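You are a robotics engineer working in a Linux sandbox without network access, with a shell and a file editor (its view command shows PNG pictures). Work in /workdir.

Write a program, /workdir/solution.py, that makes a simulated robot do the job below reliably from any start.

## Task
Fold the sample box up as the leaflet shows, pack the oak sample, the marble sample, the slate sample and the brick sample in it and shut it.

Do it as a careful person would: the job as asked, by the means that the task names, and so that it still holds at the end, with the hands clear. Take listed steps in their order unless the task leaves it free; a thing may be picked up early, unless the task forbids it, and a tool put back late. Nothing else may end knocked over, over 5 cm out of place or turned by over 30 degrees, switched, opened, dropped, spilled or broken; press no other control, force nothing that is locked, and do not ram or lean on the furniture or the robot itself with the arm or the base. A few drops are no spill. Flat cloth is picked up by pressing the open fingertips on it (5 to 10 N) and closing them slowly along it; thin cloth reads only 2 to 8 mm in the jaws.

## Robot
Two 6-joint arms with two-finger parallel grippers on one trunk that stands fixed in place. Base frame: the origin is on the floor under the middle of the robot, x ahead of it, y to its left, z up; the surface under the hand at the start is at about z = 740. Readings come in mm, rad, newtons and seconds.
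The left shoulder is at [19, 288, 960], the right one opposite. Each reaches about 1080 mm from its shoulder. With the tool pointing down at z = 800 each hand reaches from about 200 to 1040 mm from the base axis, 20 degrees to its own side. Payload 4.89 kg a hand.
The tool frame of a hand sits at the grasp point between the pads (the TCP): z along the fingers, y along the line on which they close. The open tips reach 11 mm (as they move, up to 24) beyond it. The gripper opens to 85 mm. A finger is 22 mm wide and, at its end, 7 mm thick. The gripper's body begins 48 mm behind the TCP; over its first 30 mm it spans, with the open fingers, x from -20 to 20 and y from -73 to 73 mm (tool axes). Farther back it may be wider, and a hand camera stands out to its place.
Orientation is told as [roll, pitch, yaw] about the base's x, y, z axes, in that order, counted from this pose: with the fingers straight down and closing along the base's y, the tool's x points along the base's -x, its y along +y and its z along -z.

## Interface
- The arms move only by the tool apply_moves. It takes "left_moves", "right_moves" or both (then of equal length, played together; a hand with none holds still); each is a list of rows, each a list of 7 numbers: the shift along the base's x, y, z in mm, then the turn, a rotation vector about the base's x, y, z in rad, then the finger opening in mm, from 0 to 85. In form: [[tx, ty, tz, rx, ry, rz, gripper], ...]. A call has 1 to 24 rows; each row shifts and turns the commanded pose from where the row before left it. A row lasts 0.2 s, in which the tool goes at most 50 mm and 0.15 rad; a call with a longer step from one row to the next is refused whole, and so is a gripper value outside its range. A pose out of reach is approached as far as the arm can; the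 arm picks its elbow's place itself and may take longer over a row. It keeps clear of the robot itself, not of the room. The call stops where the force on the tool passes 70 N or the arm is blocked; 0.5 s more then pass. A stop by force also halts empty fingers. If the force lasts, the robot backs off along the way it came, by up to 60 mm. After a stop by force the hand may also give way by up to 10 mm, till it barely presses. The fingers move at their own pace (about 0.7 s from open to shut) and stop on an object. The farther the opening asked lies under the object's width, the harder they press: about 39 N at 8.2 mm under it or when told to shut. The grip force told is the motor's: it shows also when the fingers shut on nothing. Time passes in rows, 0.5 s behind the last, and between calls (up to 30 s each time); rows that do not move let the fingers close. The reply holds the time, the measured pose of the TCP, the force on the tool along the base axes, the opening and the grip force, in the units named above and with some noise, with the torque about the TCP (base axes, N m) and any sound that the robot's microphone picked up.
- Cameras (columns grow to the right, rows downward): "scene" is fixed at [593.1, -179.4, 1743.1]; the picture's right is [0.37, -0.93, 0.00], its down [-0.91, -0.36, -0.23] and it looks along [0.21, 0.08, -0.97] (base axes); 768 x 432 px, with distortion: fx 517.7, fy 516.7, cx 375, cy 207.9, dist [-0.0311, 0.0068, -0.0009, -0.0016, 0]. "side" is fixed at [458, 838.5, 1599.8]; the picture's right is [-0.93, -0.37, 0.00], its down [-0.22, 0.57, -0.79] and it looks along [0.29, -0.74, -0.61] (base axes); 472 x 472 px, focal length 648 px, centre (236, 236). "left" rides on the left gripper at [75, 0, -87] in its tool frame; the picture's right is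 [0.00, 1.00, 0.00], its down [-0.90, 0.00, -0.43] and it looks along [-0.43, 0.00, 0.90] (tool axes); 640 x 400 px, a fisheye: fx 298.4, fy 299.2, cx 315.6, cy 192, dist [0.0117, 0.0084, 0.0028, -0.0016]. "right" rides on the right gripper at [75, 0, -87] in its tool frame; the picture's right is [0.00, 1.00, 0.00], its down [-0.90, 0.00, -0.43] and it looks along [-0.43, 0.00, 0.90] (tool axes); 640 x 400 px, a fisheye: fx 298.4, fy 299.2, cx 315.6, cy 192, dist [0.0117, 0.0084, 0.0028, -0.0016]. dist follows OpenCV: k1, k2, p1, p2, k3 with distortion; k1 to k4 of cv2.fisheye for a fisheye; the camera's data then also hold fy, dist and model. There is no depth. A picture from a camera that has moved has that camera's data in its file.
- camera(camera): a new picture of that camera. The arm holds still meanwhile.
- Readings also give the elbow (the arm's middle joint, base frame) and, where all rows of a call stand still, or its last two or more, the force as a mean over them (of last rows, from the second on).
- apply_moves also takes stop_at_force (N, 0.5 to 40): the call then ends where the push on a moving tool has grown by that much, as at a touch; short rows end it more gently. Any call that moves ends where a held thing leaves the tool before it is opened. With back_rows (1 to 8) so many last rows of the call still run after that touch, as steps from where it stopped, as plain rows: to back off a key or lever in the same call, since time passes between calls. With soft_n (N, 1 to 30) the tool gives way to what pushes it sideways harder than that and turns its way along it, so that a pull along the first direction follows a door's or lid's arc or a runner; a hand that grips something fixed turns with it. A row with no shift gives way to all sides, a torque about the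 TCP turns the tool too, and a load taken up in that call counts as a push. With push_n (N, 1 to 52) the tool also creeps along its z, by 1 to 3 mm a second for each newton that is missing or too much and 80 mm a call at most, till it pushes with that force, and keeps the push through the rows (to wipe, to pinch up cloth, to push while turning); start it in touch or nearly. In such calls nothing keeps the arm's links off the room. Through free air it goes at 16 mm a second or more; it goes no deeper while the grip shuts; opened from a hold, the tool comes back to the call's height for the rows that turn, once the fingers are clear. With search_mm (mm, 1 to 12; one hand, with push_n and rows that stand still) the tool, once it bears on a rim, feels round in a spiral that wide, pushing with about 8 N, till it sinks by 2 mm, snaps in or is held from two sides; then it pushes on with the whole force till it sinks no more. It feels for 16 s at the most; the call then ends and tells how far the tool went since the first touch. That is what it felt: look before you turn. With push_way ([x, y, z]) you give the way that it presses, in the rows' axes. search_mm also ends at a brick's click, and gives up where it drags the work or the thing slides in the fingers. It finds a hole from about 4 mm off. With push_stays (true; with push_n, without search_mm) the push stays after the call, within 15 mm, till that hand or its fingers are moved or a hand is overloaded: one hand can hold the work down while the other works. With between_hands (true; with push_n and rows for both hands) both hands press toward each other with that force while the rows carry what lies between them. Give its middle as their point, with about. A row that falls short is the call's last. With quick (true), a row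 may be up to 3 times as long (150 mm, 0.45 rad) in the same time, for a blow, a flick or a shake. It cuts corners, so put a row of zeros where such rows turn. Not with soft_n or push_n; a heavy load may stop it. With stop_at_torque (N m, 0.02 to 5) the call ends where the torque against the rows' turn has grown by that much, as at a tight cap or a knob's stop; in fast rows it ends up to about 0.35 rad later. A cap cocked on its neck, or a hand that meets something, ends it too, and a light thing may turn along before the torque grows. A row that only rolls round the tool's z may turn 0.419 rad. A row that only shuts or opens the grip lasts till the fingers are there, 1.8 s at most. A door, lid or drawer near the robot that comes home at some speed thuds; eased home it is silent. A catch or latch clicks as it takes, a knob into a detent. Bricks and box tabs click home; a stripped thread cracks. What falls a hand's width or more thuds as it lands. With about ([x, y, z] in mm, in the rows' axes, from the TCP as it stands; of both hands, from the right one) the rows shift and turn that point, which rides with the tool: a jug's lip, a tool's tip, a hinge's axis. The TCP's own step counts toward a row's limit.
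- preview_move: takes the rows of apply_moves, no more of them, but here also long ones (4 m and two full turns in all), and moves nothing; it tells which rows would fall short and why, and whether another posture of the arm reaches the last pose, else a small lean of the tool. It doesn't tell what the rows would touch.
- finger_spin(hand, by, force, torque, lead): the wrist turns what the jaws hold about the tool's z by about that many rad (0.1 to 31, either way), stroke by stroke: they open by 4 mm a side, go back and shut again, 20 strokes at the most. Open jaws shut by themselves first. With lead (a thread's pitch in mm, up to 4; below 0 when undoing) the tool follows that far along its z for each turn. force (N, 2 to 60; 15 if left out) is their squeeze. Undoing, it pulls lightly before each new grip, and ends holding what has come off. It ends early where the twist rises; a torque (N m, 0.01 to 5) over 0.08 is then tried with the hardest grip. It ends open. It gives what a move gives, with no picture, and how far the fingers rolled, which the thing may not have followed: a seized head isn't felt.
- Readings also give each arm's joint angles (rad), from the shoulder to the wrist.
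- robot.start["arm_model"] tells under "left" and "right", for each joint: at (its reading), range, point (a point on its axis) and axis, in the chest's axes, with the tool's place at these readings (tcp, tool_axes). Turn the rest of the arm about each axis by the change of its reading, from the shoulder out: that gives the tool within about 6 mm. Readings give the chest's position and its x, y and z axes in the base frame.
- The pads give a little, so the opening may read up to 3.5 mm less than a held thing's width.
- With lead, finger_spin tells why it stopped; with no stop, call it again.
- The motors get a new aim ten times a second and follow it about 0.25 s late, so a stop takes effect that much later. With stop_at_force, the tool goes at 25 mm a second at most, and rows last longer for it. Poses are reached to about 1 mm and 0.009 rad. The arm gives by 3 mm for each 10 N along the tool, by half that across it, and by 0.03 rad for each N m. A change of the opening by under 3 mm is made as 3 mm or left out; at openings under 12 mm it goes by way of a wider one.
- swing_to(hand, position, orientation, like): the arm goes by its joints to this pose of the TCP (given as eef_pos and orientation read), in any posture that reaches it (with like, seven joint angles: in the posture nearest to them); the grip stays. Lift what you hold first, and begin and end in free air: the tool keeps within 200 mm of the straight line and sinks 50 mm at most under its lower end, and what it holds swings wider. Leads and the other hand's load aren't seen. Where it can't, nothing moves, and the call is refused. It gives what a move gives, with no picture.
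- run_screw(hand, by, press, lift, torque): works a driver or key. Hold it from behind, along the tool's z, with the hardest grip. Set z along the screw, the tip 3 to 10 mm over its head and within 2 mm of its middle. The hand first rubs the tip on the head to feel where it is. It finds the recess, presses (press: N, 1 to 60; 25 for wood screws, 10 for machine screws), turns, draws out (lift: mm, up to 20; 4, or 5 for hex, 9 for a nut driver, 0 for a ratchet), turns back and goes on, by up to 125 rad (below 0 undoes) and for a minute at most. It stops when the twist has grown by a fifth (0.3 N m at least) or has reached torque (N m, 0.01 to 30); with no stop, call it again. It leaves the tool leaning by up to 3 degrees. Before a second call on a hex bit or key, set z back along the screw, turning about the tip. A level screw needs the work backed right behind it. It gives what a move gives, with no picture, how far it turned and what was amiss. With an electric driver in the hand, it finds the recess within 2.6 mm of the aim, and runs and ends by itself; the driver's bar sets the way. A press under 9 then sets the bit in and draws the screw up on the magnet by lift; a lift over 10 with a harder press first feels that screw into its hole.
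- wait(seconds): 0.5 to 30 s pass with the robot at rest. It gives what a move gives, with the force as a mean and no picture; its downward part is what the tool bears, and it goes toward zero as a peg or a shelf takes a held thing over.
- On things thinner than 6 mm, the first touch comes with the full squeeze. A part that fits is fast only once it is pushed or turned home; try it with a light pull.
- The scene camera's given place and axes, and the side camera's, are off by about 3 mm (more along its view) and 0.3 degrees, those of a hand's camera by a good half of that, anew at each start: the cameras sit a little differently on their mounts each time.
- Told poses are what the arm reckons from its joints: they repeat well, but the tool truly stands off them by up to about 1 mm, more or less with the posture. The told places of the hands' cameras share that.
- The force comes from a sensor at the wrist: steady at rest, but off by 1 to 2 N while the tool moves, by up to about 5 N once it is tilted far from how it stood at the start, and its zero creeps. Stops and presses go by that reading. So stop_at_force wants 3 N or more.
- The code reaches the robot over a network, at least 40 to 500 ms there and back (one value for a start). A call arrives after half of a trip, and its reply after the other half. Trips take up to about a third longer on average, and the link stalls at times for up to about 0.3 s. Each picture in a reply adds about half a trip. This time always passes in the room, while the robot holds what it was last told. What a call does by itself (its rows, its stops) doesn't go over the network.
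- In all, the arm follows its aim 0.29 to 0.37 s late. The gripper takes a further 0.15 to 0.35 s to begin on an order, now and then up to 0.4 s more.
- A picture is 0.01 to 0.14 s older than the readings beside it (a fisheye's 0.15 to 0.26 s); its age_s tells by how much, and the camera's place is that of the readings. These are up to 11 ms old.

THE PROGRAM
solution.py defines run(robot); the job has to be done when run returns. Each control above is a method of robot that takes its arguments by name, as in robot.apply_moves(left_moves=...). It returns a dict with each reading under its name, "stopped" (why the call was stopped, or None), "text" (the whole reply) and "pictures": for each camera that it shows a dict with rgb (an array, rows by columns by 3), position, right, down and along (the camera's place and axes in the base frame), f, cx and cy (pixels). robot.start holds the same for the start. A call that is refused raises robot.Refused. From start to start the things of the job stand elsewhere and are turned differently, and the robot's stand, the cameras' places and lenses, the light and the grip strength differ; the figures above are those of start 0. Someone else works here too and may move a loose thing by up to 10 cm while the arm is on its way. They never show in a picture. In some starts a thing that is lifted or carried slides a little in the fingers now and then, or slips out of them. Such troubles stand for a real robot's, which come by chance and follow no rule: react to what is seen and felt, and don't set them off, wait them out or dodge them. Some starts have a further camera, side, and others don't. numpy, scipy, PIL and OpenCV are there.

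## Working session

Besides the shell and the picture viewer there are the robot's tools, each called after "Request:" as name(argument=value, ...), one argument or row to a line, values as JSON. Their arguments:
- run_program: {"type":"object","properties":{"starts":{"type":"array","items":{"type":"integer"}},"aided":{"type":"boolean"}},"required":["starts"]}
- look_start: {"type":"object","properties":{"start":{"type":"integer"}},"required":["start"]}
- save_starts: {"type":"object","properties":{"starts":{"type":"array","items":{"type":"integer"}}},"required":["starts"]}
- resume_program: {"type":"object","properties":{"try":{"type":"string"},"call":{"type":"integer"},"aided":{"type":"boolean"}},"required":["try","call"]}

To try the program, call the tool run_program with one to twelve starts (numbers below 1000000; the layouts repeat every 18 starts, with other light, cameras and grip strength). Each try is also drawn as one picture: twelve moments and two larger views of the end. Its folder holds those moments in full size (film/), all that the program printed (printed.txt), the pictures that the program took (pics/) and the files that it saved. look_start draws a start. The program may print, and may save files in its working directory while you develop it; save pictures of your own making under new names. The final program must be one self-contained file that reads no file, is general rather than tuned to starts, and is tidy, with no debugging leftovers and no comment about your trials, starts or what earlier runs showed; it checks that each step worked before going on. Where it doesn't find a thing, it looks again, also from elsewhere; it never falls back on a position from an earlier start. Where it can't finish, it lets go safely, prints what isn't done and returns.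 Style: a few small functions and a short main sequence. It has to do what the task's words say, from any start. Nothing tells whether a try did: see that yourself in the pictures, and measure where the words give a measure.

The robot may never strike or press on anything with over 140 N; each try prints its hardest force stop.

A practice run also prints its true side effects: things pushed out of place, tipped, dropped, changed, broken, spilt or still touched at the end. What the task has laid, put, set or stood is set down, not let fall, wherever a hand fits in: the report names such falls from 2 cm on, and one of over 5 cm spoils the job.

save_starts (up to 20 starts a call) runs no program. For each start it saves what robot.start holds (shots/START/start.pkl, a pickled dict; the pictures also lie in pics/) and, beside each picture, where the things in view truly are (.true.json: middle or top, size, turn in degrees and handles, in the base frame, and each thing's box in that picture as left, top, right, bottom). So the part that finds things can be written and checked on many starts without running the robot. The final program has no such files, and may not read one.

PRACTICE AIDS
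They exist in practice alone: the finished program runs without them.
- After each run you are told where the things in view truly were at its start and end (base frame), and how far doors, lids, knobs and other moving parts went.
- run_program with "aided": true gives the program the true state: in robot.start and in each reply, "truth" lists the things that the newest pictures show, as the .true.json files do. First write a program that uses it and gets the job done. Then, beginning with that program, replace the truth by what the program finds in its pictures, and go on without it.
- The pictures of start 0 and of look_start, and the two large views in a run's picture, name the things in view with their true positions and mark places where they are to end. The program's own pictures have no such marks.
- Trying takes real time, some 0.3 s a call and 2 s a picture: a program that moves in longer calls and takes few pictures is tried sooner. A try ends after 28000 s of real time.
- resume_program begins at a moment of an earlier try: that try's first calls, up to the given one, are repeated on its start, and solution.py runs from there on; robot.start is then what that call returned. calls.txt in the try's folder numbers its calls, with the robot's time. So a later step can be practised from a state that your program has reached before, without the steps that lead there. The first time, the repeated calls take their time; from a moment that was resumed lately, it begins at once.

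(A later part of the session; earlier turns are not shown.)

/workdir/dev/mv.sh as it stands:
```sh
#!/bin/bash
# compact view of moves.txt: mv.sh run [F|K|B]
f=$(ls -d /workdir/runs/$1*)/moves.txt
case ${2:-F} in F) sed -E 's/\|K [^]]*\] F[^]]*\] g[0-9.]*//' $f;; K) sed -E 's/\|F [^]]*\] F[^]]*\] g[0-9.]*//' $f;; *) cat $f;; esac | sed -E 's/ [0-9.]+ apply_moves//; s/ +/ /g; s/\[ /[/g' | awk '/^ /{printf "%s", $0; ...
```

Request:
run_program(
  starts=[14,1,3,9],
  aided=true,
)

```text
start 14: the program ran to its end; ended at 804 s after 360 calls; force stops 0; side effects: none; picture: runs/037_start14/film.png
truly, at the start (base frame, mm): sample box middle [736.0, -139.0, 741.0], turned -175.0 degrees; oak sample middle [958.0, 83.0, 753.0], turned -87.0 degrees; sample box inside top [736.0, -140.0, 743.0], turned -175.0 degrees; marble sample middle [958.0, 4.0, 753.0], turned -94.0 degrees; slate sample middle [958.0, -75.0, 753.0], turned -92.0 degrees; brick sample middle [958.0, -154.0, 753.0], turned -85.0 degrees; sample box right back ear middle [640.0, -258.0, 741.0], turned to 0.0 degrees (shut 90.0, open 0.0); sample box right lid wing middle [658.0, -366.0, 741.0], turned to 0.0 degrees (shut 90.0, open 0.0); sample box right side middle [630.0, -147.0, 741.0], turned to 0.0 degrees (shut 90.0, open 0.0); sample box back wall middle [745.0, -249.0, 741.0], turned to -0.0 degrees (shut 90.0, open 0.0); sample box lid middle [754.0, -355.0, 741.0], turned to 0.0 degrees (shut 90.0, open 0.0); sample box right front ear middle [621.0, -35.0, 741.0], turned to 0.0 degrees (shut 90.0, open 0.0); sample box inner wall middle [723.0, 18.0, 741.0], turned to 0.0 degrees (shut 90.0, open 0.0); sample box wall top middle [725.0, -5.0, 741.0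], turned to 0.0 degrees (shut 90.0, open 0.0); sample box front wall middle [727.0, -28.0, 741.0], turned to -0.0 degrees (shut 90.0, open 0.0); sample box lid flap middle [763.0, -456.0, 741.0], turned to 0.0 degrees (shut 90.0, open 0.0)
truly, at the end (base frame, mm): sample box middle [647.0, 74.0, 741.0], turned -177.0 degrees; oak sample middle [678.0, 105.0, 751.0], turned -87.0 degrees; sample box inside top [647.0, 72.0, 743.0], turned -177.0 degrees; marble sample middle [619.0, 34.0, 751.0], turned -85.0 degrees; slate sample middle [680.0, 38.0, 751.0], turned -86.0 degrees; brick sample middle [610.0, 99.0, 751.0], turned -86.0 degrees; sample box lid flap middle [659.0, -176.0, 896.0], turned to 56.5 degrees (shut 90.0, open 0.0); sample box right lid wing middle [568.0, -110.0, 836.0], turned to 66.0 degrees (shut 90.0, open 0.0); sample box left lid wing middle [744.0, -101.0, 836.0], turned to 65.9 degrees (shut 90.0, open 0.0); sample box lid middle [656.0, -112.0, 824.0], turned to -0.1 degrees (shut 90.0, open 0.0); sample box right back ear middle [587.0, -18.0, 761.0], turned to 87.4 degrees (shut 90.0, open 0.0); sample box left back ear middle [716.0, -12.0, 761.0], turned to 86.7 degrees (shut 90.0, open 0.0); sample box back wall middle [652.0, -32.0, 754.0], turned to 41.0 degrees (shut 90.0, open 0.0); sample box right side middle [560.0, 69.0, 761.0], turned to 89.6 degrees (shut 90.0, open 0.0); sample box left side middle [733.0, 78.0, 761.0], turned to 89.6 degrees (shut 90.0, open 0.0); sample tray middle [958.0, -36.0, 745.0], turned -90.0 degrees
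truly, parts that move: sample box right back ear turns from 90 (shut) to 0 (open) degrees: 0 at the start, -51.2 to 153 on the way, 87.4 at the end; sample box right lid wing turns from 90 (shut) to 0 (open) degrees: 0 at the start, -1.4 to 114.3 on the way, 66 at the end; sample box right side turns from 90 (shut) to 0 (open) degrees: 0 at the start, 0 to 152.1 on the way, 89.6 at the end; sample box back wall turns from 90 (shut) to 0 (open) degrees: -0 at the start, -0 to 89.6 on the way, 41 at the end; sample box lid turns from 90 (shut) to 0 (open) degrees: 0 at the start, -2.7 to 9.3 on the way, -0.1 at the end; sample box right front ear turns from 90 (shut) to 0 (open) degrees: 0 at the start, -51.2 to 151.7 on the way, 89.5 at the end; sample box inner wall turns from 90 (shut) to 0 (open) degrees: 0 at the start, 0 to 109.3 on the way, 85.7 at the end; sample box wall top turns from 90 (shut) to 0 (open) degrees: 0 at the start, 0 to 97.8 on the way, 93.2 at the end
#40 Trying to raise the far side: the far side stayed flat
#192 Trying to raise the back wall: the back wall did not stay up
#319 Packing the brick sample: stopped in row 7 (right hand): the held thing left the tool; the commanded pose is now the measured one
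#355 Trying to tuck the wings in: stopped in row 15 (left hand): the arm was blocked (arm near the other arm); the commanded pose is now the measured one
#357 Trying to tuck the wings in: stopped in row 15 (left hand): the arm was blocked (arm near the other arm); the commanded pose is now the measured one
#359 Trying to tuck the wings in: stopped in row 15 (left hand): the arm was blocked (arm near the other arm); the commanded pose is now the measured one
#360 Not done: tuck the wings in; tuck the flap in; push the box onto the table

start 1: the program ran to its end; ended at 416 s after 179 calls; force stops 0; side effects: none; picture: runs/037_start1/film.png
truly, at the start (base frame, mm): sample box middle [745.0, 73.0, 741.0], turned 24.0 degrees; oak sample middle [954.0, 191.0, 753.0], turned -87.0 degrees; sample box inside top [744.0, 74.0, 743.0], turned 24.0 degrees; marble sample middle [954.0, 112.0, 753.0], turned -94.0 degrees; slate sample middle [955.0, 33.0, 753.0], turned -92.0 degrees; brick sample middle [955.0, -46.0, 753.0], turned -85.0 degrees; sample box lid flap middle [616.0, 364.0, 741.0], turned to 0.0 degrees (shut 90.0, open 0.0); sample box lid middle [657.0, 271.0, 741.0], turned to -0.0 degrees (shut 90.0, open 0.0); sample box right lid wing middle [745.0, 313.0, 741.0], turned to 0.0 degrees (shut 90.0, open 0.0); sample box left front ear middle [694.0, -73.0, 741.0], turned to 0.0 degrees (shut 90.0, open 0.0); sample box left lid wing middle [568.0, 235.0, 741.0], turned to 0.0 degrees (shut 90.0, open 0.0); sample box left side middle [648.0, 30.0, 741.0], turned to 0.0 degrees (shut 90.0, open 0.0); sample box back wall middle [700.0, 174.0, 741.0], turned to -0.0 degrees (shut 90.0, open 0.0); sample box right back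 ear middle [797.0, 216.0, 741.0], turned to 0.0 degrees (shut 90.0, open 0.0); sample box left back ear middle [604.0, 131.0, 741.0], turned to 0.0 degrees (shut 90.0, open 0.0); sample box inner wall middle [808.0, -71.0, 741.0], turned to 0.0 degrees (shut 90.0, open 0.0)
truly, at the end (base frame, mm): sample box middle [650.0, -71.0, 741.0], turned -1.0 degrees; oak sample middle [954.0, 191.0, 753.0], turned -87.0 degrees; sample box inside top [650.0, -70.0, 743.0], turned -1.0 degrees; marble sample middle [954.0, 112.0, 753.0], turned -94.0 degrees; slate sample middle [955.0, 33.0, 753.0], turned -92.0 degrees; brick sample middle [955.0, -46.0, 753.0], turned -85.0 degrees; sample box wall top middle [649.0, -160.0, 781.0], turned to 89.0 degrees (shut 90.0, open 0.0); sample box inner wall middle [649.0, -156.0, 761.0], turned to 90.0 degrees (shut 90.0, open 0.0); sample box front wall middle [649.0, -163.0, 761.0], turned to 89.2 degrees (shut 90.0, open 0.0); sample box right front ear middle [711.0, -161.0, 761.0], turned to 89.5 degrees (shut 90.0, open 0.0); sample box left front ear middle [586.0, -159.0, 761.0], turned to 89.5 degrees (shut 90.0, open 0.0); sample box right side middle [737.0, -73.0, 761.0], turned to 88.9 degrees (shut 90.0, open 0.0); sample box left side middle [564.0, -70.0, 761.0], turned to 88.9 degrees (shut 90.0, open 0.0); sample box right back ear middle [717.0, 17.0, 761.0], turned to 87.0 degrees (shut 90.0, open 0.0); sample box left back ear middle [588.0, 19.0, 761.0], turned to 88.2 degrees (shut 90.0, open 0.0); sample box back wall middle [653.0, 40.0, 741.0], turned to -0.0 degrees (shut 90.0, open 0.0)
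truly, parts that move: sample box lid flap turns from 90 (shut) to 0 (open) degrees: 0 at the start, 0 to 0 on the way, 0 at the end; sample box lid turns from 90 (shut) to 0 (open) degrees: -0 at the start, -0 to 0.1 on the way, -0 at the end; sample box right lid wing turns from 90 (shut) to 0 (open) degrees: 0 at the start, 0 to 0.1 on the way, 0.1 at the end; sample box left front ear turns from 90 (shut) to 0 (open) degrees: 0 at the start, -41 to 150.3 on the way, 89.5 at the end; sample box left lid wing turns from 90 (shut) to 0 (open) degrees: 0 at the start, -1.5 to 0 on the way, -1.5 at the end; sample box left side turns from 90 (shut) to 0 (open) degrees: 0 at the start, 0 to 149.4 on the way, 88.9 at the end; sample box back wall turns from 90 (shut) to 0 (open) degrees: -0 at the start, -0.1 to -0 on the way, -0 at the end; sample box right back ear turns from 90 (shut) to 0 (open) degrees: 0 at the start, -27.7 to 150.9 on the way, 87 at the end
#157 Trying to raise the back wall: the box does not look as it should
#167 Trying to raise the back wall: the box does not look as it should
#177 Trying to raise the back wall: the box does not look as it should
#179 Not done: raise the back wall; fold the near wing; fold the far wing; fold the flap; open the lid wide; pack the oak sample; pack the marble sample; pack the slate sample; pack the brick sample; raise the lid; tuck the wings in; tuck the flap in; push the box onto the table

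start 3: the program ran to its end; ended at 411 s after 168 calls; force stops 0; side effects: none; picture: runs/037_start3/film.png
truly, at the start (base frame, mm): sample box middle [732.0, 85.0, 741.0], turned 16.0 degrees; oak sample middle [954.0, 172.0, 753.0], turned -88.0 degrees; sample box inside top [731.0, 87.0, 743.0], turned 16.0 degrees; marble sample middle [953.0, 93.0, 753.0], turned -95.0 degrees; slate sample middle [951.0, 14.0, 753.0], turned -93.0 degrees; brick sample middle [949.0, -65.0, 753.0], turned -86.0 degrees; sample box left lid wing middle [578.0, 270.0, 741.0], turned to 0.0 degrees (shut 90.0, open 0.0); sample box left back ear middle [600.0, 163.0, 741.0], turned to 0.0 degrees (shut 90.0, open 0.0); sample box left front ear middle [661.0, -52.0, 741.0], turned to 0.0 degrees (shut 90.0, open 0.0); sample box lid middle [672.0, 294.0, 741.0], turned to -0.0 degrees (shut 90.0, open 0.0); sample box inner wall middle [774.0, -66.0, 741.0], turned to 0.0 degrees (shut 90.0, open 0.0); sample box wall top middle [768.0, -44.0, 741.0], turned to 0.0 degrees (shut 90.0, open 0.0); sample box back wall middle [701.0, 192.0, 741.0], turned to -0.0 degrees (shut 90.0, open 0.0); sample box front wall middle [762.0, -22.0, 741.0], turned to -0.0 degrees (shut 90.0, open 0.0); sample box lid flap middle [644.0, 392.0, 741.0], turned to 0.0 degrees (shut 90.0, open 0.0); sample box left side middle [630.0, 56.0, 741.0], turned to 0.0 degrees (shut 90.0, open 0.0)
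truly, at the end (base frame, mm): sample box middle [645.0, -67.0, 741.0], turned -1.0 degrees; oak sample middle [954.0, 172.0, 753.0], turned -88.0 degrees; sample box inside top [645.0, -65.0, 743.0], turned -1.0 degrees; marble sample middle [953.0, 93.0, 753.0], turned -95.0 degrees; slate sample middle [951.0, 14.0, 753.0], turned -93.0 degrees; brick sample middle [949.0, -65.0, 753.0], turned -86.0 degrees; sample box wall top middle [643.0, -155.0, 781.0], turned to 90.7 degrees (shut 90.0, open 0.0); sample box inner wall middle [643.0, -151.0, 761.0], turned to 88.3 degrees (shut 90.0, open 0.0); sample box front wall middle [643.0, -159.0, 761.0], turned to 89.2 degrees (shut 90.0, open 0.0); sample box right front ear middle [706.0, -157.0, 761.0], turned to 89.5 degrees (shut 90.0, open 0.0); sample box left front ear middle [581.0, -154.0, 761.0], turned to 89.5 degrees (shut 90.0, open 0.0); sample box right side middle [732.0, -69.0, 761.0], turned to 89.1 degrees (shut 90.0, open 0.0); sample box left side middle [559.0, -65.0, 761.0], turned to 89.1 degrees (shut 90.0, open 0.0); sample box right back ear middle [712.0, 21.0, 761.0], turned to 87.9 degrees (shut 90.0, open 0.0); sample box left back ear middle [583.0, 24.0, 761.0], turned to 88.6 degrees (shut 90.0, open 0.0); sample box back wall middle [648.0, 44.0, 741.0], turned to 0.0 degrees (shut 90.0, open 0.0)
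truly, parts that move: sample box left lid wing turns from 90 (shut) to 0 (open) degrees: 0 at the start, -1.5 to 0 on the way, -1.5 at the end; sample box left back ear turns from 90 (shut) to 0 (open) degrees: 0 at the start, -42.7 to 154.1 on the way, 88.6 at the end; sample box left front ear turns from 90 (shut) to 0 (open) degrees: 0 at the start, -42.8 to 151.2 on the way, 89.5 at the end; sample box lid turns from 90 (shut) to 0 (open) degrees: -0 at the start, -0.1 to -0 on the way, -0 at the end; sample box inner wall turns from 90 (shut) to 0 (open) degrees: 0 at the start, 0 to 108.8 on the way, 88.3 at the end; sample box wall top turns from 90 (shut) to 0 (open) degrees: 0 at the start, 0 to 97.8 on the way, 90.7 at the end; sample box back wall turns from 90 (shut) to 0 (open) degrees: -0 at the start, -0 to 0.1 on the way, 0 at the end; sample box front wall turns from 90 (shut) to 0 (open) degrees: -0 at the start, -0 to 91.9 on the way, 89.2 at the end
#146 Trying to raise the back wall: the box does not look as it should
#156 Trying to raise the back wall: the box does not look as it should
#166 Trying to raise the back wall: the box does not look as it should
#168 Not done: raise the back wall; fold the near wing; fold the far wing; fold the flap; open the lid wide; pack the oak sample; pack the marble sample; pack the slate sample; pack the brick sample; raise the lid; tuck the wings in; tuck the flap in; push the box onto the table

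start 9: the program ran to its end; ended at 343 s after 135 calls; force stops 0; side effects: none; picture: runs/037_start9/film.png
truly, at the start (base frame, mm): sample box middle [784.0, -67.0, 741.0], turned 24.0 degrees; oak sample middle [1008.0, 133.0, 753.0], turned -87.0 degrees; sample box inside top [783.0, -65.0, 743.0], turned 24.0 degrees; marble sample middle [1008.0, 54.0, 753.0], turned -94.0 degrees; slate sample middle [1008.0, -25.0, 753.0], turned -92.0 degrees; brick sample middle [1008.0, -104.0, 753.0], turned -85.0 degrees; sample box lid flap middle [655.0, 224.0, 741.0], turned to 0.0 degrees (shut 90.0, open 0.0); sample box left lid wing middle [606.0, 95.0, 741.0], turned to 0.0 degrees (shut 90.0, open 0.0); sample box left front ear middle [733.0, -213.0, 741.0], turned to 0.0 degrees (shut 90.0, open 0.0); sample box lid middle [696.0, 132.0, 741.0], turned to -0.0 degrees (shut 90.0, open 0.0); sample box left side middle [687.0, -110.0, 741.0], turned to 0.0 degrees (shut 90.0, open 0.0); sample box inner wall middle [848.0, -210.0, 741.0], turned to 0.0 degrees (shut 90.0, open 0.0); sample box wall top middle [839.0, -190.0, 741.0], turned to -0.0 degrees (shut 90.0, open 0.0); sample box left back ear middle [643.0, -9.0, 741.0], turned to 0.0 degrees (shut 90.0, open 0.0); sample box front wall middle [829.0, -169.0, 741.0], turned to -0.0 degrees (shut 90.0, open 0.0); sample box right lid wing middle [783.0, 173.0, 741.0], turned to 0.0 degrees (shut 90.0, open 0.0)
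truly, at the end (base frame, mm): sample box middle [713.0, -83.0, 742.0], turned 6.0 degrees; oak sample middle [1008.0, 133.0, 753.0], turned -87.0 degrees; sample box inside top [713.0, -82.0, 743.0], turned 6.0 degrees; marble sample middle [1008.0, 54.0, 753.0], turned -94.0 degrees; slate sample middle [1008.0, -25.0, 753.0], turned -92.0 degrees; brick sample middle [1008.0, -104.0, 753.0], turned -85.0 degrees; sample box front wall middle [724.0, -194.0, 742.0], turned to 0.0 degrees (shut 90.0, open 0.0); sample box right lid wing middle [788.0, 145.0, 742.0], turned to 0.1 degrees (shut 90.0, open 0.0); sample box lid middle [691.0, 133.0, 741.0], turned to 0.0 degrees (shut 90.0, open 0.0); sample box wall top middle [726.0, -217.0, 742.0], turned to -0.0 degrees (shut 90.0, open 0.0); sample box inner wall middle [729.0, -239.0, 742.0], turned to -0.0 degrees (shut 90.0, open 0.0); sample box right front ear middle [830.0, -185.0, 742.0], turned to 0.0 degrees (shut 90.0, open 0.0); sample box back wall middle [702.0, 27.0, 742.0], turned to -0.0 degrees (shut 90.0, open 0.0); sample box right back ear middle [807.0, 37.0, 742.0], turned to 0.0 degrees (shut 90.0, open 0.0); sample box right side middle [819.0, -73.0, 742.0], turned to 0.0 degrees (shut 90.0, open 0.0); sample box lid flap middle [681.0, 234.0, 742.0], turned to 0.0 degrees (shut 90.0, open 0.0)
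truly, parts that move: sample box lid flap turns from 90 (shut) to 0 (open) degrees: 0 at the start, 0 to 0 on the way, 0 at the end; sample box left lid wing turns from 90 (shut) to 0 (open) degrees: 0 at the start, 0 to 0 on the way, -0 at the end; sample box left front ear turns from 90 (shut) to 0 (open) degrees: 0 at the start, 0 to 0 on the way, 0 at the end; sample box lid turns from 90 (shut) to 0 (open) degrees: -0 at the start, -0 to -0 on the way, 0 at the end; sample box left side turns from 90 (shut) to 0 (open) degrees: 0 at the start, 0 to 0 on the way, 0 at the end; sample box inner wall turns from 90 (shut) to 0 (open) degrees: 0 at the start, 0 to 0 on the way, -0 at the end; sample box wall top turns from 90 (shut) to 0 (open) degrees: -0 at the start, -0 to -0 on the way, -0 at the end; sample box left back ear turns from 90 (shut) to 0 (open) degrees: 0 at the start, 0 to 0 on the way, 0 at the end
#42 Trying to raise the far side: the blank does not stay at the edge
#86 Trying to raise the far side: the blank does not stay at the edge
#130 Trying to raise the far side: the blank does not stay at the edge
#135 Not done: raise the far side; fold the far side; fold the near side; fold the near front ear; fold the far front ear; raise the front wall; crease the inner wall; roll the inner wall in; lock the front wall; fold the far back ear; fold the near back ear; raise the back wall; fold the near wing; fold the far wing; fold the flap; open the lid wide; pack the oak sample; pack the marble sample; pack the slate sample; pack the brick sample; raise the lid; tuck the wings in; tuck the flap in; push the box onto the table
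```

```bash
cd /workdir; cut -c1-190 runs/037_start14/log.txt | head -120
```

```text
[0] raise the far side #0 t0
   fit q0.43   fit#2 q0.97 [ 741.5 -136.8    4.8]  err [ 5.6  2.  -0.1]
   fit#8 q0.62 [ 671.4 -106.     0.9]  err [  13.2 -155.1   -4.2]
   fit#8 q0.97 [663.4  50.7   5.2]  err [5.2 1.6 0.1]
   fit#14 q0.63 [651.  -84.4  -3.3]  err [   1.9 -155.8   -4.2]
   fit#14 q0.97 [654.5  72.7   1. ]  err [5.3 1.3 0.1]
   fit#15 q0.97 [654.5  72.7   1. ]  err [5.3 1.3 0.1]
   fit#17 q0.97 [648.6  70.9   1. ] z740.3 err [-0.8 -0.4  0.2]
   fit#20 q0.96 [651.2  69.3   1.1] z741.5 err [ 1.8 -2.   0.3]
   fit#26 q0.96 [649.   70.9   1. ] z739.8 err [-0.4 -0.4  0.2]
   cal [649.9  69.8 740. ] edge 601.4 0.0 err [ 0.5 -1.5  0.2] [-1.1  0.9  0.1] [-1.1  1.1  0.7] [ 2.8  4.5 -1.3]
   push 0.8
Trying to raise the far side: the far side stayed flat
   fit#44 q0.62 [641.4 -87.6  -2.2]  err [   0.2 -158.    -4.2]
   fit#44 q0.97 [641.9  69.1   2.1]  err [ 0.7 -1.3  0.1]
   fit#50 q0.63 [643.5 -83.9  -3.2]  err [  -2.6 -158.1   -4.1]
   fit#50 q0.97 [646.5  72.7   1.1]  err [ 0.3 -1.5  0.2]
   fit#51 q0.98 [651.   75.4   1.1]  err [4.9 1.2 0.2]
   fit#53 q0.97 [645.5  73.9   1. ] z739.7 err [-0.9 -0.5  0.1]
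   fit#56 q0.96 [647.9  72.7   1.2] z741.2 err [ 1.5 -1.7  0.2]
   fit#62 q0.96 [646.   73.5   1. ] z740.4 err [-0.4 -0.9  0.1]
   cal [646.8  72.8 740.1] edge 603.2 0.0 err [ 0.4 -1.6  0.1] [-0.7  0.7  0.5] [-1.1  1.4  0.1] [ 2.5  4.1 -1.2]
   push 6.5
     true [639.8  73.8   1.9] Ls48
[1] fold the far side #76 t170
   fit#78 q0.89 [640.8  73.    2. ]  err [ 0.8 -0.8  0.1] far s51
   push 13.2
     true [640.4  74.    2.1] Lbe-13 Lfe-13 Ls86
[2] fold the near side #85 t195
   fit#87 q0.87 [640.5  72.8   2.3]  err [ 0.1 -1.2  0.2] far s87
   push 12.9
   fit#95 q0.86 [643.7  73.2   1.3]  err [-0.1 -0.6 -0. ]
     true [643.8  73.8   1.3] Lbe-13 Lfe-13 Ls86 Rbe-26 Rs90
[3] fold the near front ear #96 t223
   push 1.1
     true [643.2  73.8   1.3] Lbe-13 Ls86 Rbe-26 Rfe86 Rs86
[4] fold the far front ear #103 t240
   push 0.7
     true [643.2  74.    1.3] Lbe-13 Lfe87 Ls82 Rbe-26 Rfe86 Rs86
[5] raise the front wall #110 t257
   push 9.4
     true [643.4  73.2   1.5] fw50 Lbe-13 Lfe87 Ls82 Rbe-26 Rfe86 Rs86
[6] crease the inner wall #117 t274
   push 8.7
     true [643.2  73.2   1.3] fw52 in16 Lbe-13 Lfe87 Ls85 Rbe-26 Rfe86 Rs86 top36
[7] roll the inner wall in #125 t292
     true [643.2  73.2   1.3] fw90 in108 Lbe-13 Lfe90 Ls88 Rbe-26 Rfe90 Rs90 top70
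[8] lock the front wall #154 t348
   !! 161 ['heard: click, click']
   fit#165 q0.83 [642.4  72.7   1.4]  err [-0.8 -0.9  0.2]
     true [643.2  73.6   1.1] fw89 in86 Lbe-13 Lfe90 Ls90 Rbe-26 Rfe90 Rs90 top93
[9] fold the far back ear #166 t367
   push 1.9
     true [643.8  73.8   1.3] fw89 in86 Lbe87 Lfe90 Ls90 Rfe90 Rs90 top93
[10] fold the near back ear #177 t393
   push 0.7
     true [644.2  73.8   1.3] fw89 in86 Lfe90 Ls90 Rbe87 Rfe90 Rs90 top93
[11] raise the back wall #184 t410
   !! 185 ["right hand out of reach, approached as far as the arm can: row 10 (row 10: the arm would meet the robot's body"]
   push 1.2
   fit#192 q0.86 [645.9  68.8   3.2]  err [-0.5 -5.   0.5] bw-2
Trying to raise the back wall: the back wall did not stay up
   push 1.7
   fit#200 q0.82 [646.5  64.8   2.7]  err [-0.3 -9.   0.1] bw42
     true [646.8  73.8   2.6] bw39 fw89 in86 Lbe87 Lfe90 Ls90 Rbe87 Rfe90 Rs90 top93
[12] fold the near wing #201 t458
   push 2.9
   fit#211 q0.83 [646.4  66.    3.2]  err [-1.  -7.2  0.4] bw43
     true [647.4  73.2   2.7] bw40 fw89 in86 Lbe87 Lfe90 Ls90 Rbe87 Rfe90 Rs90 top93
[13] fold the far wing #212 t487
   push 2.5
   fit#222 q0.84 [646.9  64.8   3.3]  err [-0.7 -8.2  0.2] bw43
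     true [647.6  73.    3.1] bw40 fw89 in86 Lbe87 Lfe90 Ls90 Rbe87 Rfe90 Rs90 top93
[14] fold the flap #223 t516
   push 5.2
   fit#233 q0.83 [646.6  63.6   3.2]  err [-0.8 -9.   0.3] bw43
     true [647.4  72.6   2.9] bw39 fw89 in86 Lbe87 Lfe90 Ls90 Rbe87 Rfe90 Rs90 top93
[15] open the lid wide #234 t544
   push 0.8
   fit#242 q0.81 [647.3  64.1   2.1]  err [-0.1 -8.7 -0.6] bw17
     true [647.4  72.8   2.7] bw9 fw89 in86 Lbe87 Lfe90 Ls90 Rbe87 Rfe90 Rs90 top93
[16] pack the oak sample #243 t560
   fit#245 q0.97 [646.2  72.2   4.3]  err [ 0.2 -1.6  1.2] bw1
   oak#247 0.54 [956.   80.2] 3 err [-2.  -2.8] 0.0
   oak#249 0.58 [955.5  81.7] 3 err [-2.5 -1.3] 0.0
   oak#251 0.58 [956.1  82.3] 3 err [-1.9 -0.7] 0.0
   fit#261 q0.97 [646.3  71.7   4.3]  err [ 0.3 -2.1  1.2] bw1
   oak#263 0.52 [675.4 104.5] 3 err [-1.6 -1.5] -1.0
     true [646.   73.8   3.1] fw89 in86 flap56 Rfe90 Rwg66 top93
[17] pack the marble sample #264 t601
   fit#266 q0.97 [646.4  71.8   4.3]  err [ 0.3 -2.1  1.2] bw1
   marble#268 0.78 [957.4   3.5] -3 err [-0.6 -0.5] 1.0
   marble#270 0.75 [956.    3.1] -3 err [-2.  -0.9] 1.0
   marble#272 0.66 [956.6   3.7] -5 err [-1.4 -0.3] -1.0
   fit#282 q0.97 [646.4  71.8   4.3]  err [ 0.4 -2.   1.2] bw1
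   marble#284 0.86 [619.1  32.5] 3 err [ 0.1 -2.5] -2.0
     true [646.   73.8   3.1] fw89 in86 flap56 Rfe90 Rwg66 top93
[18] pack the slate sample #285 t640
   fit#287 q0.97 [646.3  71.8   4.3]  err [ 0.3 -2.1  1.2] bw1
   slate#289 0.41 [958.2 -75.9] 3 err [ 0.2 -0.9] 5.0
   slate#291 0.50 [956.8 -76.3] -1 err [-1.2 -1.3] 1.0
   slate#293 0.49 [957.4 -75.8] -3 err [-0.6 -0.8] -1.0
   fit#303 q0.97 [645.7  71.8   4.4]  err [-0.3 -2.   1.2] bw3
   slate#305 0.54 [679.   35.6] 3 err [-0.  -2.4] -1.0
     true [646.   73.8   3.1] fw89 in86 flap56 Rfe90 Rwg66 top93
[19] pack the brick sample #306 t679
   fit#308 q0.97 [646.3  71.7   4.3]  err [ 0.3 -2.1  1.2] bw1
   brick#310 0.53 [ 956.3 -154.1] 3 err [-1.7 -0.1] -2.0
   brick#312 0.61 [ 957.  -155.5] 5 err [-1.  -1.5] 0.0
   brick#314 0.65 [ 956.5 -155. ] 5 err [-1.5 -1. ] 0.0
   !! 319 ['stopped in row 7 (right hand): the held thing left the tool; the commanded pose is now the measured one']
Packing the brick sample: stopped in row 7 (right hand): the held thing left the tool; the commanded pose is now the measured one
   fit#322 q0.97 [646.3  71.8   4.3]  err [ 0.3 -2.1  1.2] bw1
   brick#324 0.48 [ 953.5 -120.5] 21 err [ 0.5 -0.5] -2.0
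   brick#326 0.48 [ 955.1 -120.3] 23 err [ 2.1 -0.3] 0.0
   brick#328 0.47 [ 956.7 -120.1] 23 err [ 3.7 -0.1] 0.0
   fit#338 q0.97 [646.3  72.3   4.3]  err [ 0.3 -1.5  1.2] bw1
   brick#340 0.54 [609.8  95.1] 3 err [-0.2 -3.9] -1.0
     true [646.   73.8   3.1] fw89 in86 flap56 Rfe90 Rwg66 top93
[20] raise the lid #341 t745
```

```bash
cd /workdir && cut -c1-170 runs/037_start1/log.txt | head -60; dev/mv.sh 037_start1/ B 2>/dev/null | head -1; grep -A12 "raise the back" runs/037_start1/moves.txt | cut -c1-200; grep -A8 "raise the back" runs/037_start14/moves.txt | cut -c1-200; grep -A5 "raise the back" runs/037_start3/moves.txt | cut -c1-200
```

```text
[0] raise the far side #0 t0
   fit#2 q0.96 [752.7  68.9  23.8]  err [ 7.7 -3.9 -0.1]
   fit q0.47   fit#11 q0.97 [663.9 -64.2   2.5]  err [-2.9 -3.6  0. ]
   fit#11 q0.60 [651.2  92.    6.5]  err [-15.6 152.6   4.1]
   fit#20 q0.97 [649.8 -73.7   0.8]  err [-2.5 -3.7  0.1]
   fit#20 q0.61 [642.   82.8   4.9]  err [-10.3 152.8   4.2]
   fit#29 q0.97 [646.7 -73.9   0.6]  err [-2.8 -3.5  0.1]
   fit#29 q0.61 [639.2  82.4   4.8]  err [-10.4 152.8   4.3]
   fit#32 q0.97 [647.  -72.7   0.4] z740.2 err [-2.4 -2.3 -0.1]
   fit#35 q0.97 [651.1 -68.5   0.5] z742.2 err [1.7 1.9 0.1]
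   fit#41 q0.96 [647.4 -73.2   0.5] z741.1 err [-2.  -2.8  0. ]
   cal [648.6 -70.4 739.6] edge 599.9 0.0 err [-0.8  0.1  0. ] [2.8 0.7 1.8] [2.3 1.3 1.1] [ 1.5 -3.7  0.6]
   push 6.8
     true [642.4 -70.4  -1. ] Rs47
[1] fold the far side #55 t128
   fit#57 q0.91 [642.4 -71.1  -0.6]  err [-0.2 -0.7  0.4] far s49
   push 13.7
     true [643.  -70.6  -1.1] Rbe-12 Rfe-12 Rs86
[2] fold the near side #64 t153
   fit#66 q0.88 [642.  -71.1  -0.9]  err [-1.4 -0.5  0.1] far s87
   push 13.4
   fit#74 q0.87 [645.7 -71.4   0.4]  err [-0.9 -0.8  0.1]
     true [646.6 -70.6   0.3] Lbe-20 Ls88 Rbe-12 Rfe-12 Rs86
[3] fold the near front ear #75 t180
   push 0.8
     true [646.4 -70.4   0.3] Lbe-20 Lfe86 Ls85 Rbe-12 Rs86
[4] fold the far front ear #82 t198
   push 0.7
     true [646.4 -70.4   0.3] Lbe-20 Lfe86 Ls85 Rbe-12 Rfe85 Rs82
[5] raise the front wall #89 t215
   push 3.9
     true [646.4 -70.4   0.3] fw49 Lbe-20 Lfe86 Ls85 Rbe-12 Rfe85 Rs82
[6] crease the inner wall #96 t232
   push 11.7
     true [646.4 -70.2   0.5] fw52 in17 Lbe-20 Lfe86 Ls85 Rbe-12 Rfe85 Rs84 top34
[7] roll the inner wall in #104 t250
     true [646.4 -70.4   0.3] fw90 in105 Lbe-20 Lfe90 Ls88 Rbe-12 Rfe90 Rs88 top73
[8] lock the front wall #117 t272
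   !! 120 ['heard: click, click']
   fit#128 q0.87 [645.1 -70.7   0.6]  err [-1.3 -0.1  0.2]
     true [646.4 -70.6   0.3] fw89 in90 Lbe-20 Lfe90 Ls89 Rbe-12 Rfe90 Rs89 top89
[9] fold the far back ear #129 t292
   push 0.7
     true [647.2 -70.6   0.5] fw89 in90 Lfe90 Ls89 Rbe87 Rfe90 Rs89 top89
[10] fold the near back ear #140 t318
   push 0.6
     true [647.6 -70.6   0.3] fw89 in90 Lbe88 Lfe90 Ls89 Rfe90 Rs89 top89
[11] raise the back wall #147 t335
   !! 148 ["left hand out of reach, approached as far as the arm can: row 10 (row 10: the arm would meet the robot's body;"]
   push 0.6
   fit#155 q0.62 [648.2 -67.9   2.7]  err [-1.6  2.9  3.3] bw32
   fit#157 q0.58 [647.8 -72.8   2.6]  err [-2.  -2.   3.2] bw38
Trying to raise the back wall: the box does not look as it should
   !! 158 ["left hand out of reach, approached as far as the arm can: row 11 (row 11: the arm would meet the robot's body;"]
   push 0.4
   fit#165 q0.61 [648.9 -66.1   2.7]  err [-1.5  4.5  3.7] bw34
   fit#167 q0.59 [647.5 -73.1   1.9]  err [-2.9 -2.5  2.9] bw38
Trying to raise the back wall: the box does not look as it should
   !! 168 ["left hand out of reach, approached as far as the arm can: row 11 (row 11: the arm would meet the robot's body;"]
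   push 0.4

[11] raise the back wall
148 338.0 apply_moves |F [  7.1 -29.9   6.8] F[-6.5 -0.6 31. ] g0.0 |K [-158.2  195.    18.8] F[ 1.6 -1.3  2.1] g0.0 ["left hand out of reach, approached as far as the arm can: row 10 (row 10: the arm
149 341.1 apply_moves |F [  8.3 -30.    6.9] F[-3.4 -0.7 29.9] g0.0 |K [-97.7  93.8 104. ] F[ 1.7 -1.5  1.4] g0.0 
150 349.8 wait |F [  8.4 -29.9   6.9] F[-3.2 -1.1 30.3] g0.0 |K [-97.2  93.9 103.5] F[ 1.6 -1.4  1.4] g0.0 
151 352.1 apply_moves |F [  8.4 -29.9   6.9] F[-3.3 -1.1 30.6] g0.0 |K [-102.3  187.2   37.3] F[ 1.5 -1.9  1.8] g0.0 
152 353.7 wait |F [  8.4 -29.9   6.9] F[-3.1 -1.  30.3] g0.0 |K [-102.4  187.    37.5] F[ 1.5 -2.   1.8] g0.0 
153 356.1 apply_moves |F [  8.4 -29.9   6.9] F[-2.9 -1.6 29.7] g0.0 |K [-166.1  187.7  237.3] F[ 1.8 -1.9  1.2] g0.0 
154 359.0 apply_moves |F [  8.5 -29.9   6.9] F[-3.1 -0.9 29.8] g0.0 |K [ 88.9 229.7 263.2] F[-0.3  0.   0.1] g0.0 
156 361.0 apply_moves |F [  8.5 -29.9   6.9] F[-3.  -0.8 30. ] g0.0 |K [ 99.  190.  278.5] F[-0.5 -0.1 -0.1] g0.0 
158 364.4 apply_moves |F [  8.5 -29.9   6.9] F[-2.7 -0.7 29.8] g0.0 |K [-158.   194.6   17.5] F[ 1.6 -1.7  1.5] g0.0 ["left hand out of reach, approached as far as the arm can: row 11 (row 11: the arm
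159 367.5 apply_moves |F [  8.7 -30.    6.9] F[-2.1 -0.9 30.1] g0.0 |K [-97.2  94.4 104.4] F[ 1.4 -1.5  1.4] g0.0 
160 376.1 wait |F [  8.8 -30.    6.9] F[-2.  -0.9 30.1] g0.0 |K [-97.   94.7 104.2] F[ 1.2 -1.4  1.5] g0.0 
161 378.5 apply_moves |F [  8.8 -30.    6.9] F[-2.3 -1.2 30.2] g0.0 |K [-102.4  187.9   37.9] F[ 1.7 -1.5  1.5] g0.0 
[11] raise the back wall
185 412.9 apply_moves |F [  7.  -29.4   6.8] F[-5.4  0.5 30.2] g0.0 |K [-158.5  193.7    9.1] F[0.3 1.4 1.5] g0.0 ["right hand out of reach, approached as far as the arm can: row 10 (row 10: the arm w
186 416.0 apply_moves |F [  8.1 -30.1   6.9] F[-2.8 -0.1 29.7] g0.0 |K [-96.6  94.6 104.2] F[0.5 2.1 1.7] g0.0 
187 424.6 wait |F [  8.2 -30.1   6.9] F[-3.  -0.5 30. ] g0.0 |K [-96.6  94.8 104. ] F[0.6 2.2 1.3] g0.0 
188 426.9 apply_moves |F [  8.2 -30.    6.9] F[-2.8 -0.1 30.1] g0.0 |K [-101.9  188.2   37.1] F[-0.2  1.4  1.6] g0.0 
189 428.5 wait |F [  8.2 -30.    6.9] F[-2.4 -0.1 29.9] g0.0 |K [-101.9  188.    37.3] F[-0.4  1.5  2. ] g0.0 
190 430.9 apply_moves |F [  8.2 -30.    6.9] F[-2.3 -0.8 29.3] g0.0 |K [-165.   188.2  237.2] F[0.1 1.2 0.7] g0.0 
191 433.8 apply_moves |F [  8.2 -30.    6.9] F[-2.4 -0.7 29.9] g0.0 |K [ 89.  230.  264.3] F[-0.1 -0.4 -0.1] g0.0 
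193 437.8 apply_moves |F [  5.9 -33.7   6.9] F[-2.6  0.3 30.1] g0.0 |K [-103.6  196.1  -21.3] F[-1.3  1.6  0.9] g0.0 
[11] raise the back wall
137 328.2 apply_moves |F [  5.8 -30.1   6.7] F[-3.3  0.3 29. ] g0.0 |K [-158.7  194.1   18.4] F[-0.6 -0.4 -3.4] g0.0 ["left hand out of reach, approached as far as the arm can: row 10 (row 10: the arm
138 331.4 apply_moves |F [  6.6 -30.6   6.7] F[-0.9 -1.  28.3] g0.0 |K [-97.6  94.8 103.6] F[-0.4 -0.1 -3.1] g0.0 
139 340.1 wait |F [  6.7 -30.6   6.7] F[-0.7 -1.1 28.2] g0.0 |K [-97.5  94.4 104. ] F[-0.6  0.2 -3.1] g0.0 
140 342.6 apply_moves |F [  6.7 -30.6   6.7] F[-1.1 -1.3 29. ] g0.0 |K [-103.   188.2   37.1] F[-0.4 -0.9 -2.6] g0.0 
141 344.3 wait |F [  6.7 -30.6   6.7] F[-0.8 -1.4 28.3] g0.0 |K [-103.   188.1   37.1] F[-0.6 -1.  -2.4] g0.0 
```

```bash
cd /workdir && cut -c1-170 runs/037_start9/log.txt | head -24; head -40 runs/037_start9/moves.txt | cut -c1-200
```

```text
[0] raise the far side #0 t0
   fit#2 q0.97 [789.6 -62.   24. ]  err [5.6 5.2 0.1]
   fit q0.47   fit#8 q0.97 [739.8 -78.   12.3]  err [5.8 4.8 0.1]
   fit#8 q0.59 [700.4  72.5  16.1]  err [-33.6 155.3   3.9]
   fit#14 q0.97 [735.  -78.4  11.1]  err [ 5.   5.4 -0.1]
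   fit#14 q0.60 [699.4  73.   14.9]  err [-30.6 156.8   3.7]
   fit#20 q0.97 [732.7 -78.9  10.3]  err [5.8 4.9 0.1]
   fit#20 q0.60 [698.9  73.   14. ]  err [-28.  156.8   3.8]
   fit#26 q0.97 [731.5 -79.1   9.9]  err [5.5 4.8 0. ]
   fit#26 q0.60 [699.   73.4  13.8]  err [-27.  157.3   3.9]
   fit#32 q0.97 [730.5 -79.    9.7]  err [5.5 5.1 0. ]
   fit#32 q0.60 [698.1  73.4  13.6]  err [-26.9 157.5   3.9]
   fit#38 q0.97 [728.7 -78.8   8.9]  err [5.7 5.2 0.2]
   fit#38 q0.59 [699.1  74.2  12.7]  err [-23.8 158.1   4. ]
Trying to raise the far side: the blank does not stay at the edge
   fit#46 q0.97 [728.2 -78.6   8.7]  err [ 5.2  5.4 -0. ]
   fit#46 q0.59 [698.5  74.6  12.6]  err [-24.5 158.6   3.9]
   fit#52 q0.97 [726.3 -78.4   8.3]  err [ 5.4  5.2 -0. ]
   fit#52 q0.59 [697.8  74.6  12.2]  err [-23.1 158.2   3.9]
   fit#58 q0.97 [724.8 -79.    7.7]  err [ 4.8  4.7 -0.2]
   fit#58 q0.59 [697.7  74.   11.7]  err [-22.2 157.8   3.8]
   fit#64 q0.97 [724.2 -78.9   7.6]  err [5.2 5.  0. ]
   fit#64 q0.60 [697.5  75.   11.5]  err [-21.4 158.9   3.9]
   fit#70 q0.97 [723.7 -78.7   7.4]  err [5.7 5.2 0. ]
[0] raise the far side
1 2.3 apply_moves |F [-170.5 -429.5  269. ] F[ 0.1 -0.6  0. ] g0.0 |K [-170.8  429.7  269.9] F[ 0.  -0.2  0. ] g0.0 
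3 7.8 apply_moves |F [ 40.6 -42.6  82. ] F[-0.5  0.2  0.2] g0.0 |K [ 38.9 163.1  81.4] F[ 0.2 -0.6 -0.8] g0.0 
4 8.9 apply_moves |F [ 40.7 -43.    8.7] F[-0.2  0.2  0.4] g0.0 |K [ 39.3 163.5   8.3] F[ 0.7 -0.4 -0.3] g0.0 
5 10.6 apply_moves |F [ 40.6 -43.    3.7] F[-2.7  1.   8.4] g0.0 |K [ 39.1 163.8   2.8] F[-0.9  0.5  7.6] g0.0 
6 14.5 apply_moves |F [-72.4 -32.3   3.6] F[ 3.1 -0.8  5.9] g0.0 |K [ 18.7 154.9   3.1] F[2.7 3.2 8.4] g0.0 
7 19.0 apply_moves |F [-479.8 -188.4  266.7] F[ 0.2 -0.2 -0.4] g0.0 |K [-130.3  595.4  265.9] F[ 0.2 -0.5  0.2] g0.0 
9 23.7 apply_moves |F [ 40.4 -43.4  81.6] F[-0.3 -0.1 -0.1] g0.0 |K [ 40.7 162.8  82. ] F[ 0.7 -0.5 -0.7] g0.0 
10 24.9 apply_moves |F [ 40.2 -43.6   8.9] F[-0.7 -0.   0.2] g0.0 |K [ 40.5 163.3   9.2] F[ 0.7 -0.4 -0.6] g0.0 
11 26.6 apply_moves |F [ 40.  -43.7   3.6] F[-2.6 -0.2  8.7] g0.0 |K [ 40.7 163.6   2.9] F[-1.1  0.6  7.9] g0.0 
12 30.5 apply_moves |F [ -7.1 -40.6   3.7] F[ 3.9 -1.2  7.8] g0.0 |K [ 38.8 161.7   2.9] F[0.5 3.9 9.3] g0.0 
13 35.0 apply_moves |F [-379.8 -277.5  266.4] F[ 0.5 -0.   0.6] g0.0 |K [-195.7  562.3  266. ] F[ 0.3 -0.5 -0.2] g0.0 
15 39.7 apply_moves |F [ 40.6 -43.   80.7] F[-0.5 -0.4 -0.4] g0.0 |K [ 39.3 162.8  82.5] F[ 1.2 -0.  -0.6] g0.0 
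16 40.9 apply_moves |F [ 40.6 -43.7   8.7] F[-0.3 -0.   0.5] g0.0 |K [ 39.2 163.8   8.9] F[ 0.4  0.1 -0.4] g0.0 
17 42.6 apply_moves |F [ 40.6 -44.    3.8] F[-2.4  0.2  7.8] g0.0 |K [ 39.6 163.7   2.9] F[-0.8 -0.   7.5] g0.0 
18 46.5 apply_moves |F [ -1.  -40.4   3.7] F[ 4.4 -0.8  7. ] g0.0 |K [ 40.5 161.8   3.1] F[-0.5  3.1  7.6] g0.0 
19 50.8 apply_moves |F [-369.4 -285.8  266.2] F[0.  0.  0.5] g0.0 |K [-202.6  556.7  265.9] F[ 0.3 -0.3 -0.2] g0.0 
21 55.5 apply_moves |F [ 40.5 -42.   82.2] F[-0.2  0.2  0. ] g0.0 |K [ 41.1 163.8  81.8] F[ 0.2  0.1 -0.5] g0.0 
22 56.6 apply_moves |F [ 40.5 -44.5   9.8] F[-0.4  0.2  0.4] g0.0 |K [ 40.  163.5   9.2] F[ 0.5 -0.4  0. ] g0.0 
23 58.3 apply_moves |F [ 40.2 -44.3   3.7] F[-1.4 -0.   8.5] g0.0 |K [ 39.8 163.5   2.8] F[-1.1  1.1  7.8] g0.0 
24 62.2 apply_moves |F [  1.6 -40.9   3.8] F[ 4.4 -1.4  7. ] g0.0 |K [ 41.  162.5   2.8] F[0.2 1.5 7.2] g0.0 
25 66.7 apply_moves |F [-362.4 -290.9  266.6] F[ 0.6  0.2 -0.1] g0.0 |K [-207.9  554.   266.9] F[ 0.8 -0.5 -0.6] g0.0 
27 71.3 apply_moves |F [ 40.5 -42.6  80.8] F[-0.3 -0.  -0.2] g0.0 |K [ 40.6 163.6  81.4] F[ 0.5 -0.3 -1.1] g0.0 
28 72.4 apply_moves |F [ 40.1 -43.3   9.7] F[-0.3 -0.1  0.1] g0.0 |K [ 40.5 163.7   9. ] F[ 1.   0.2 -0.7] g0.0 
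29 74.2 apply_moves |F [ 40.  -43.5   3.9] F[-1.5 -0.3  8.5] g0.0 |K [ 41.  163.5   2.8] F[-2.4  0.9  9.1] g0.0 
30 78.1 apply_moves |F [  3.6 -40.6   3.6] F[ 4.4 -2.   8. ] g0.0 |K [ 40.8 163.    3.1] F[1.1 2.1 7.6] g0.0 
31 82.4 apply_moves |F [-360.1 -292.1  266.2] F[ 0.2 -0.2  0.2] g0.0 |K [-210.4  552.6  266. ] F[ 0.4 -0.1 -0.6] g0.0 
33 87.1 apply_moves |F [ 40.  -43.   82.6] F[-0.5 -0.1 -0.2] g0.0 |K [ 40.4 163.9  81.5] F[ 0.7 -0.4 -0.9] g0.0 
34 88.2 apply_moves |F [ 40.5 -43.2  10.5] F[-0.4 -0.2  0.4] g0.0 |K [ 39.4 163.4   9.1] F[ 1.   0.  -0.9] g0.0 
35 89.9 apply_moves |F [ 39.9 -43.7   3.9] F[-1.5 -0.1  6.9] g0.0 |K [ 39.3 163.7   2.6] F[-0.6  0.3  7.9] g0.0 
36 93.8 apply_moves |F [  5.  -40.9   3.6] F[ 4.1 -0.9  6.6] g0.0 |K [ 41.1 163.    2.8] F[-1.2  2.5  8.9] g0.0 
37 98.3 apply_moves |F [-357.2 -294.   265.9] F[-0.  -0.2  0. ] g0.0 |K [-210.9  551.1  266. ] F[ 0.1  0.1 -0.6] g0.0 
39 103.1 apply_moves |F [ 40.3 -43.8  82.2] F[-0.7  0.3  0.2] g0.0 |K [ 40.2 163.1  82.5] F[ 0.6  0.3 -1. ] g0.0 
40 104.2 apply_moves |F [ 40.9 -44.4  10.2] F[-0.6 -0.   0.4] g0.0 |K [ 40.  163.3   8.3] F[ 0.4 -0.4 -0.8] g0.0 
41 106.0 apply_moves |F [ 40.8 -44.4   3.7] F[-2.8  0.1  8.1] g0.0 |K [ 40.2 163.4   2.8] F[-1.5  0.5  8.8] g0.0 
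42 109.9 apply_moves |F [  7.3 -41.5   3.6] F[ 4.6 -0.4  7.6] g0.0 |K [ 40.5 163.1   3. ] F[0.2 1.6 7.5] g0.0 
43 111.4 apply_moves |F [  2.2 -53.9 123.1] F[-0.6  0.1 -0.2] g0.0 |K [ 40.4 163.1   3. ] F[0.4 1.5 7.5] g0.0 
44 112.9 apply_moves |F [  2.5 -53.6 122.5] F[-0.4  0.3 -0.3] g0.0 |K [ 42.3 175.1 122.7] F[ 0.8 -0.4 -0.4] g0.0 
45 116.7 apply_moves |F [-349.7 -299.5  270.3] F[ 0.1  0.5 -0.1] g0.0 |K [-216.6  548.3  270. ] F[-0.1 -0.4  0.2] g0.0 
47 121.4 apply_moves |F [ 39.7 -43.8  81.1] F[-0.1  0.   0.2] g0.0 |K [ 39.7 162.3  82.2] F[ 0.5  0.6 -1.1] g0.0 
```

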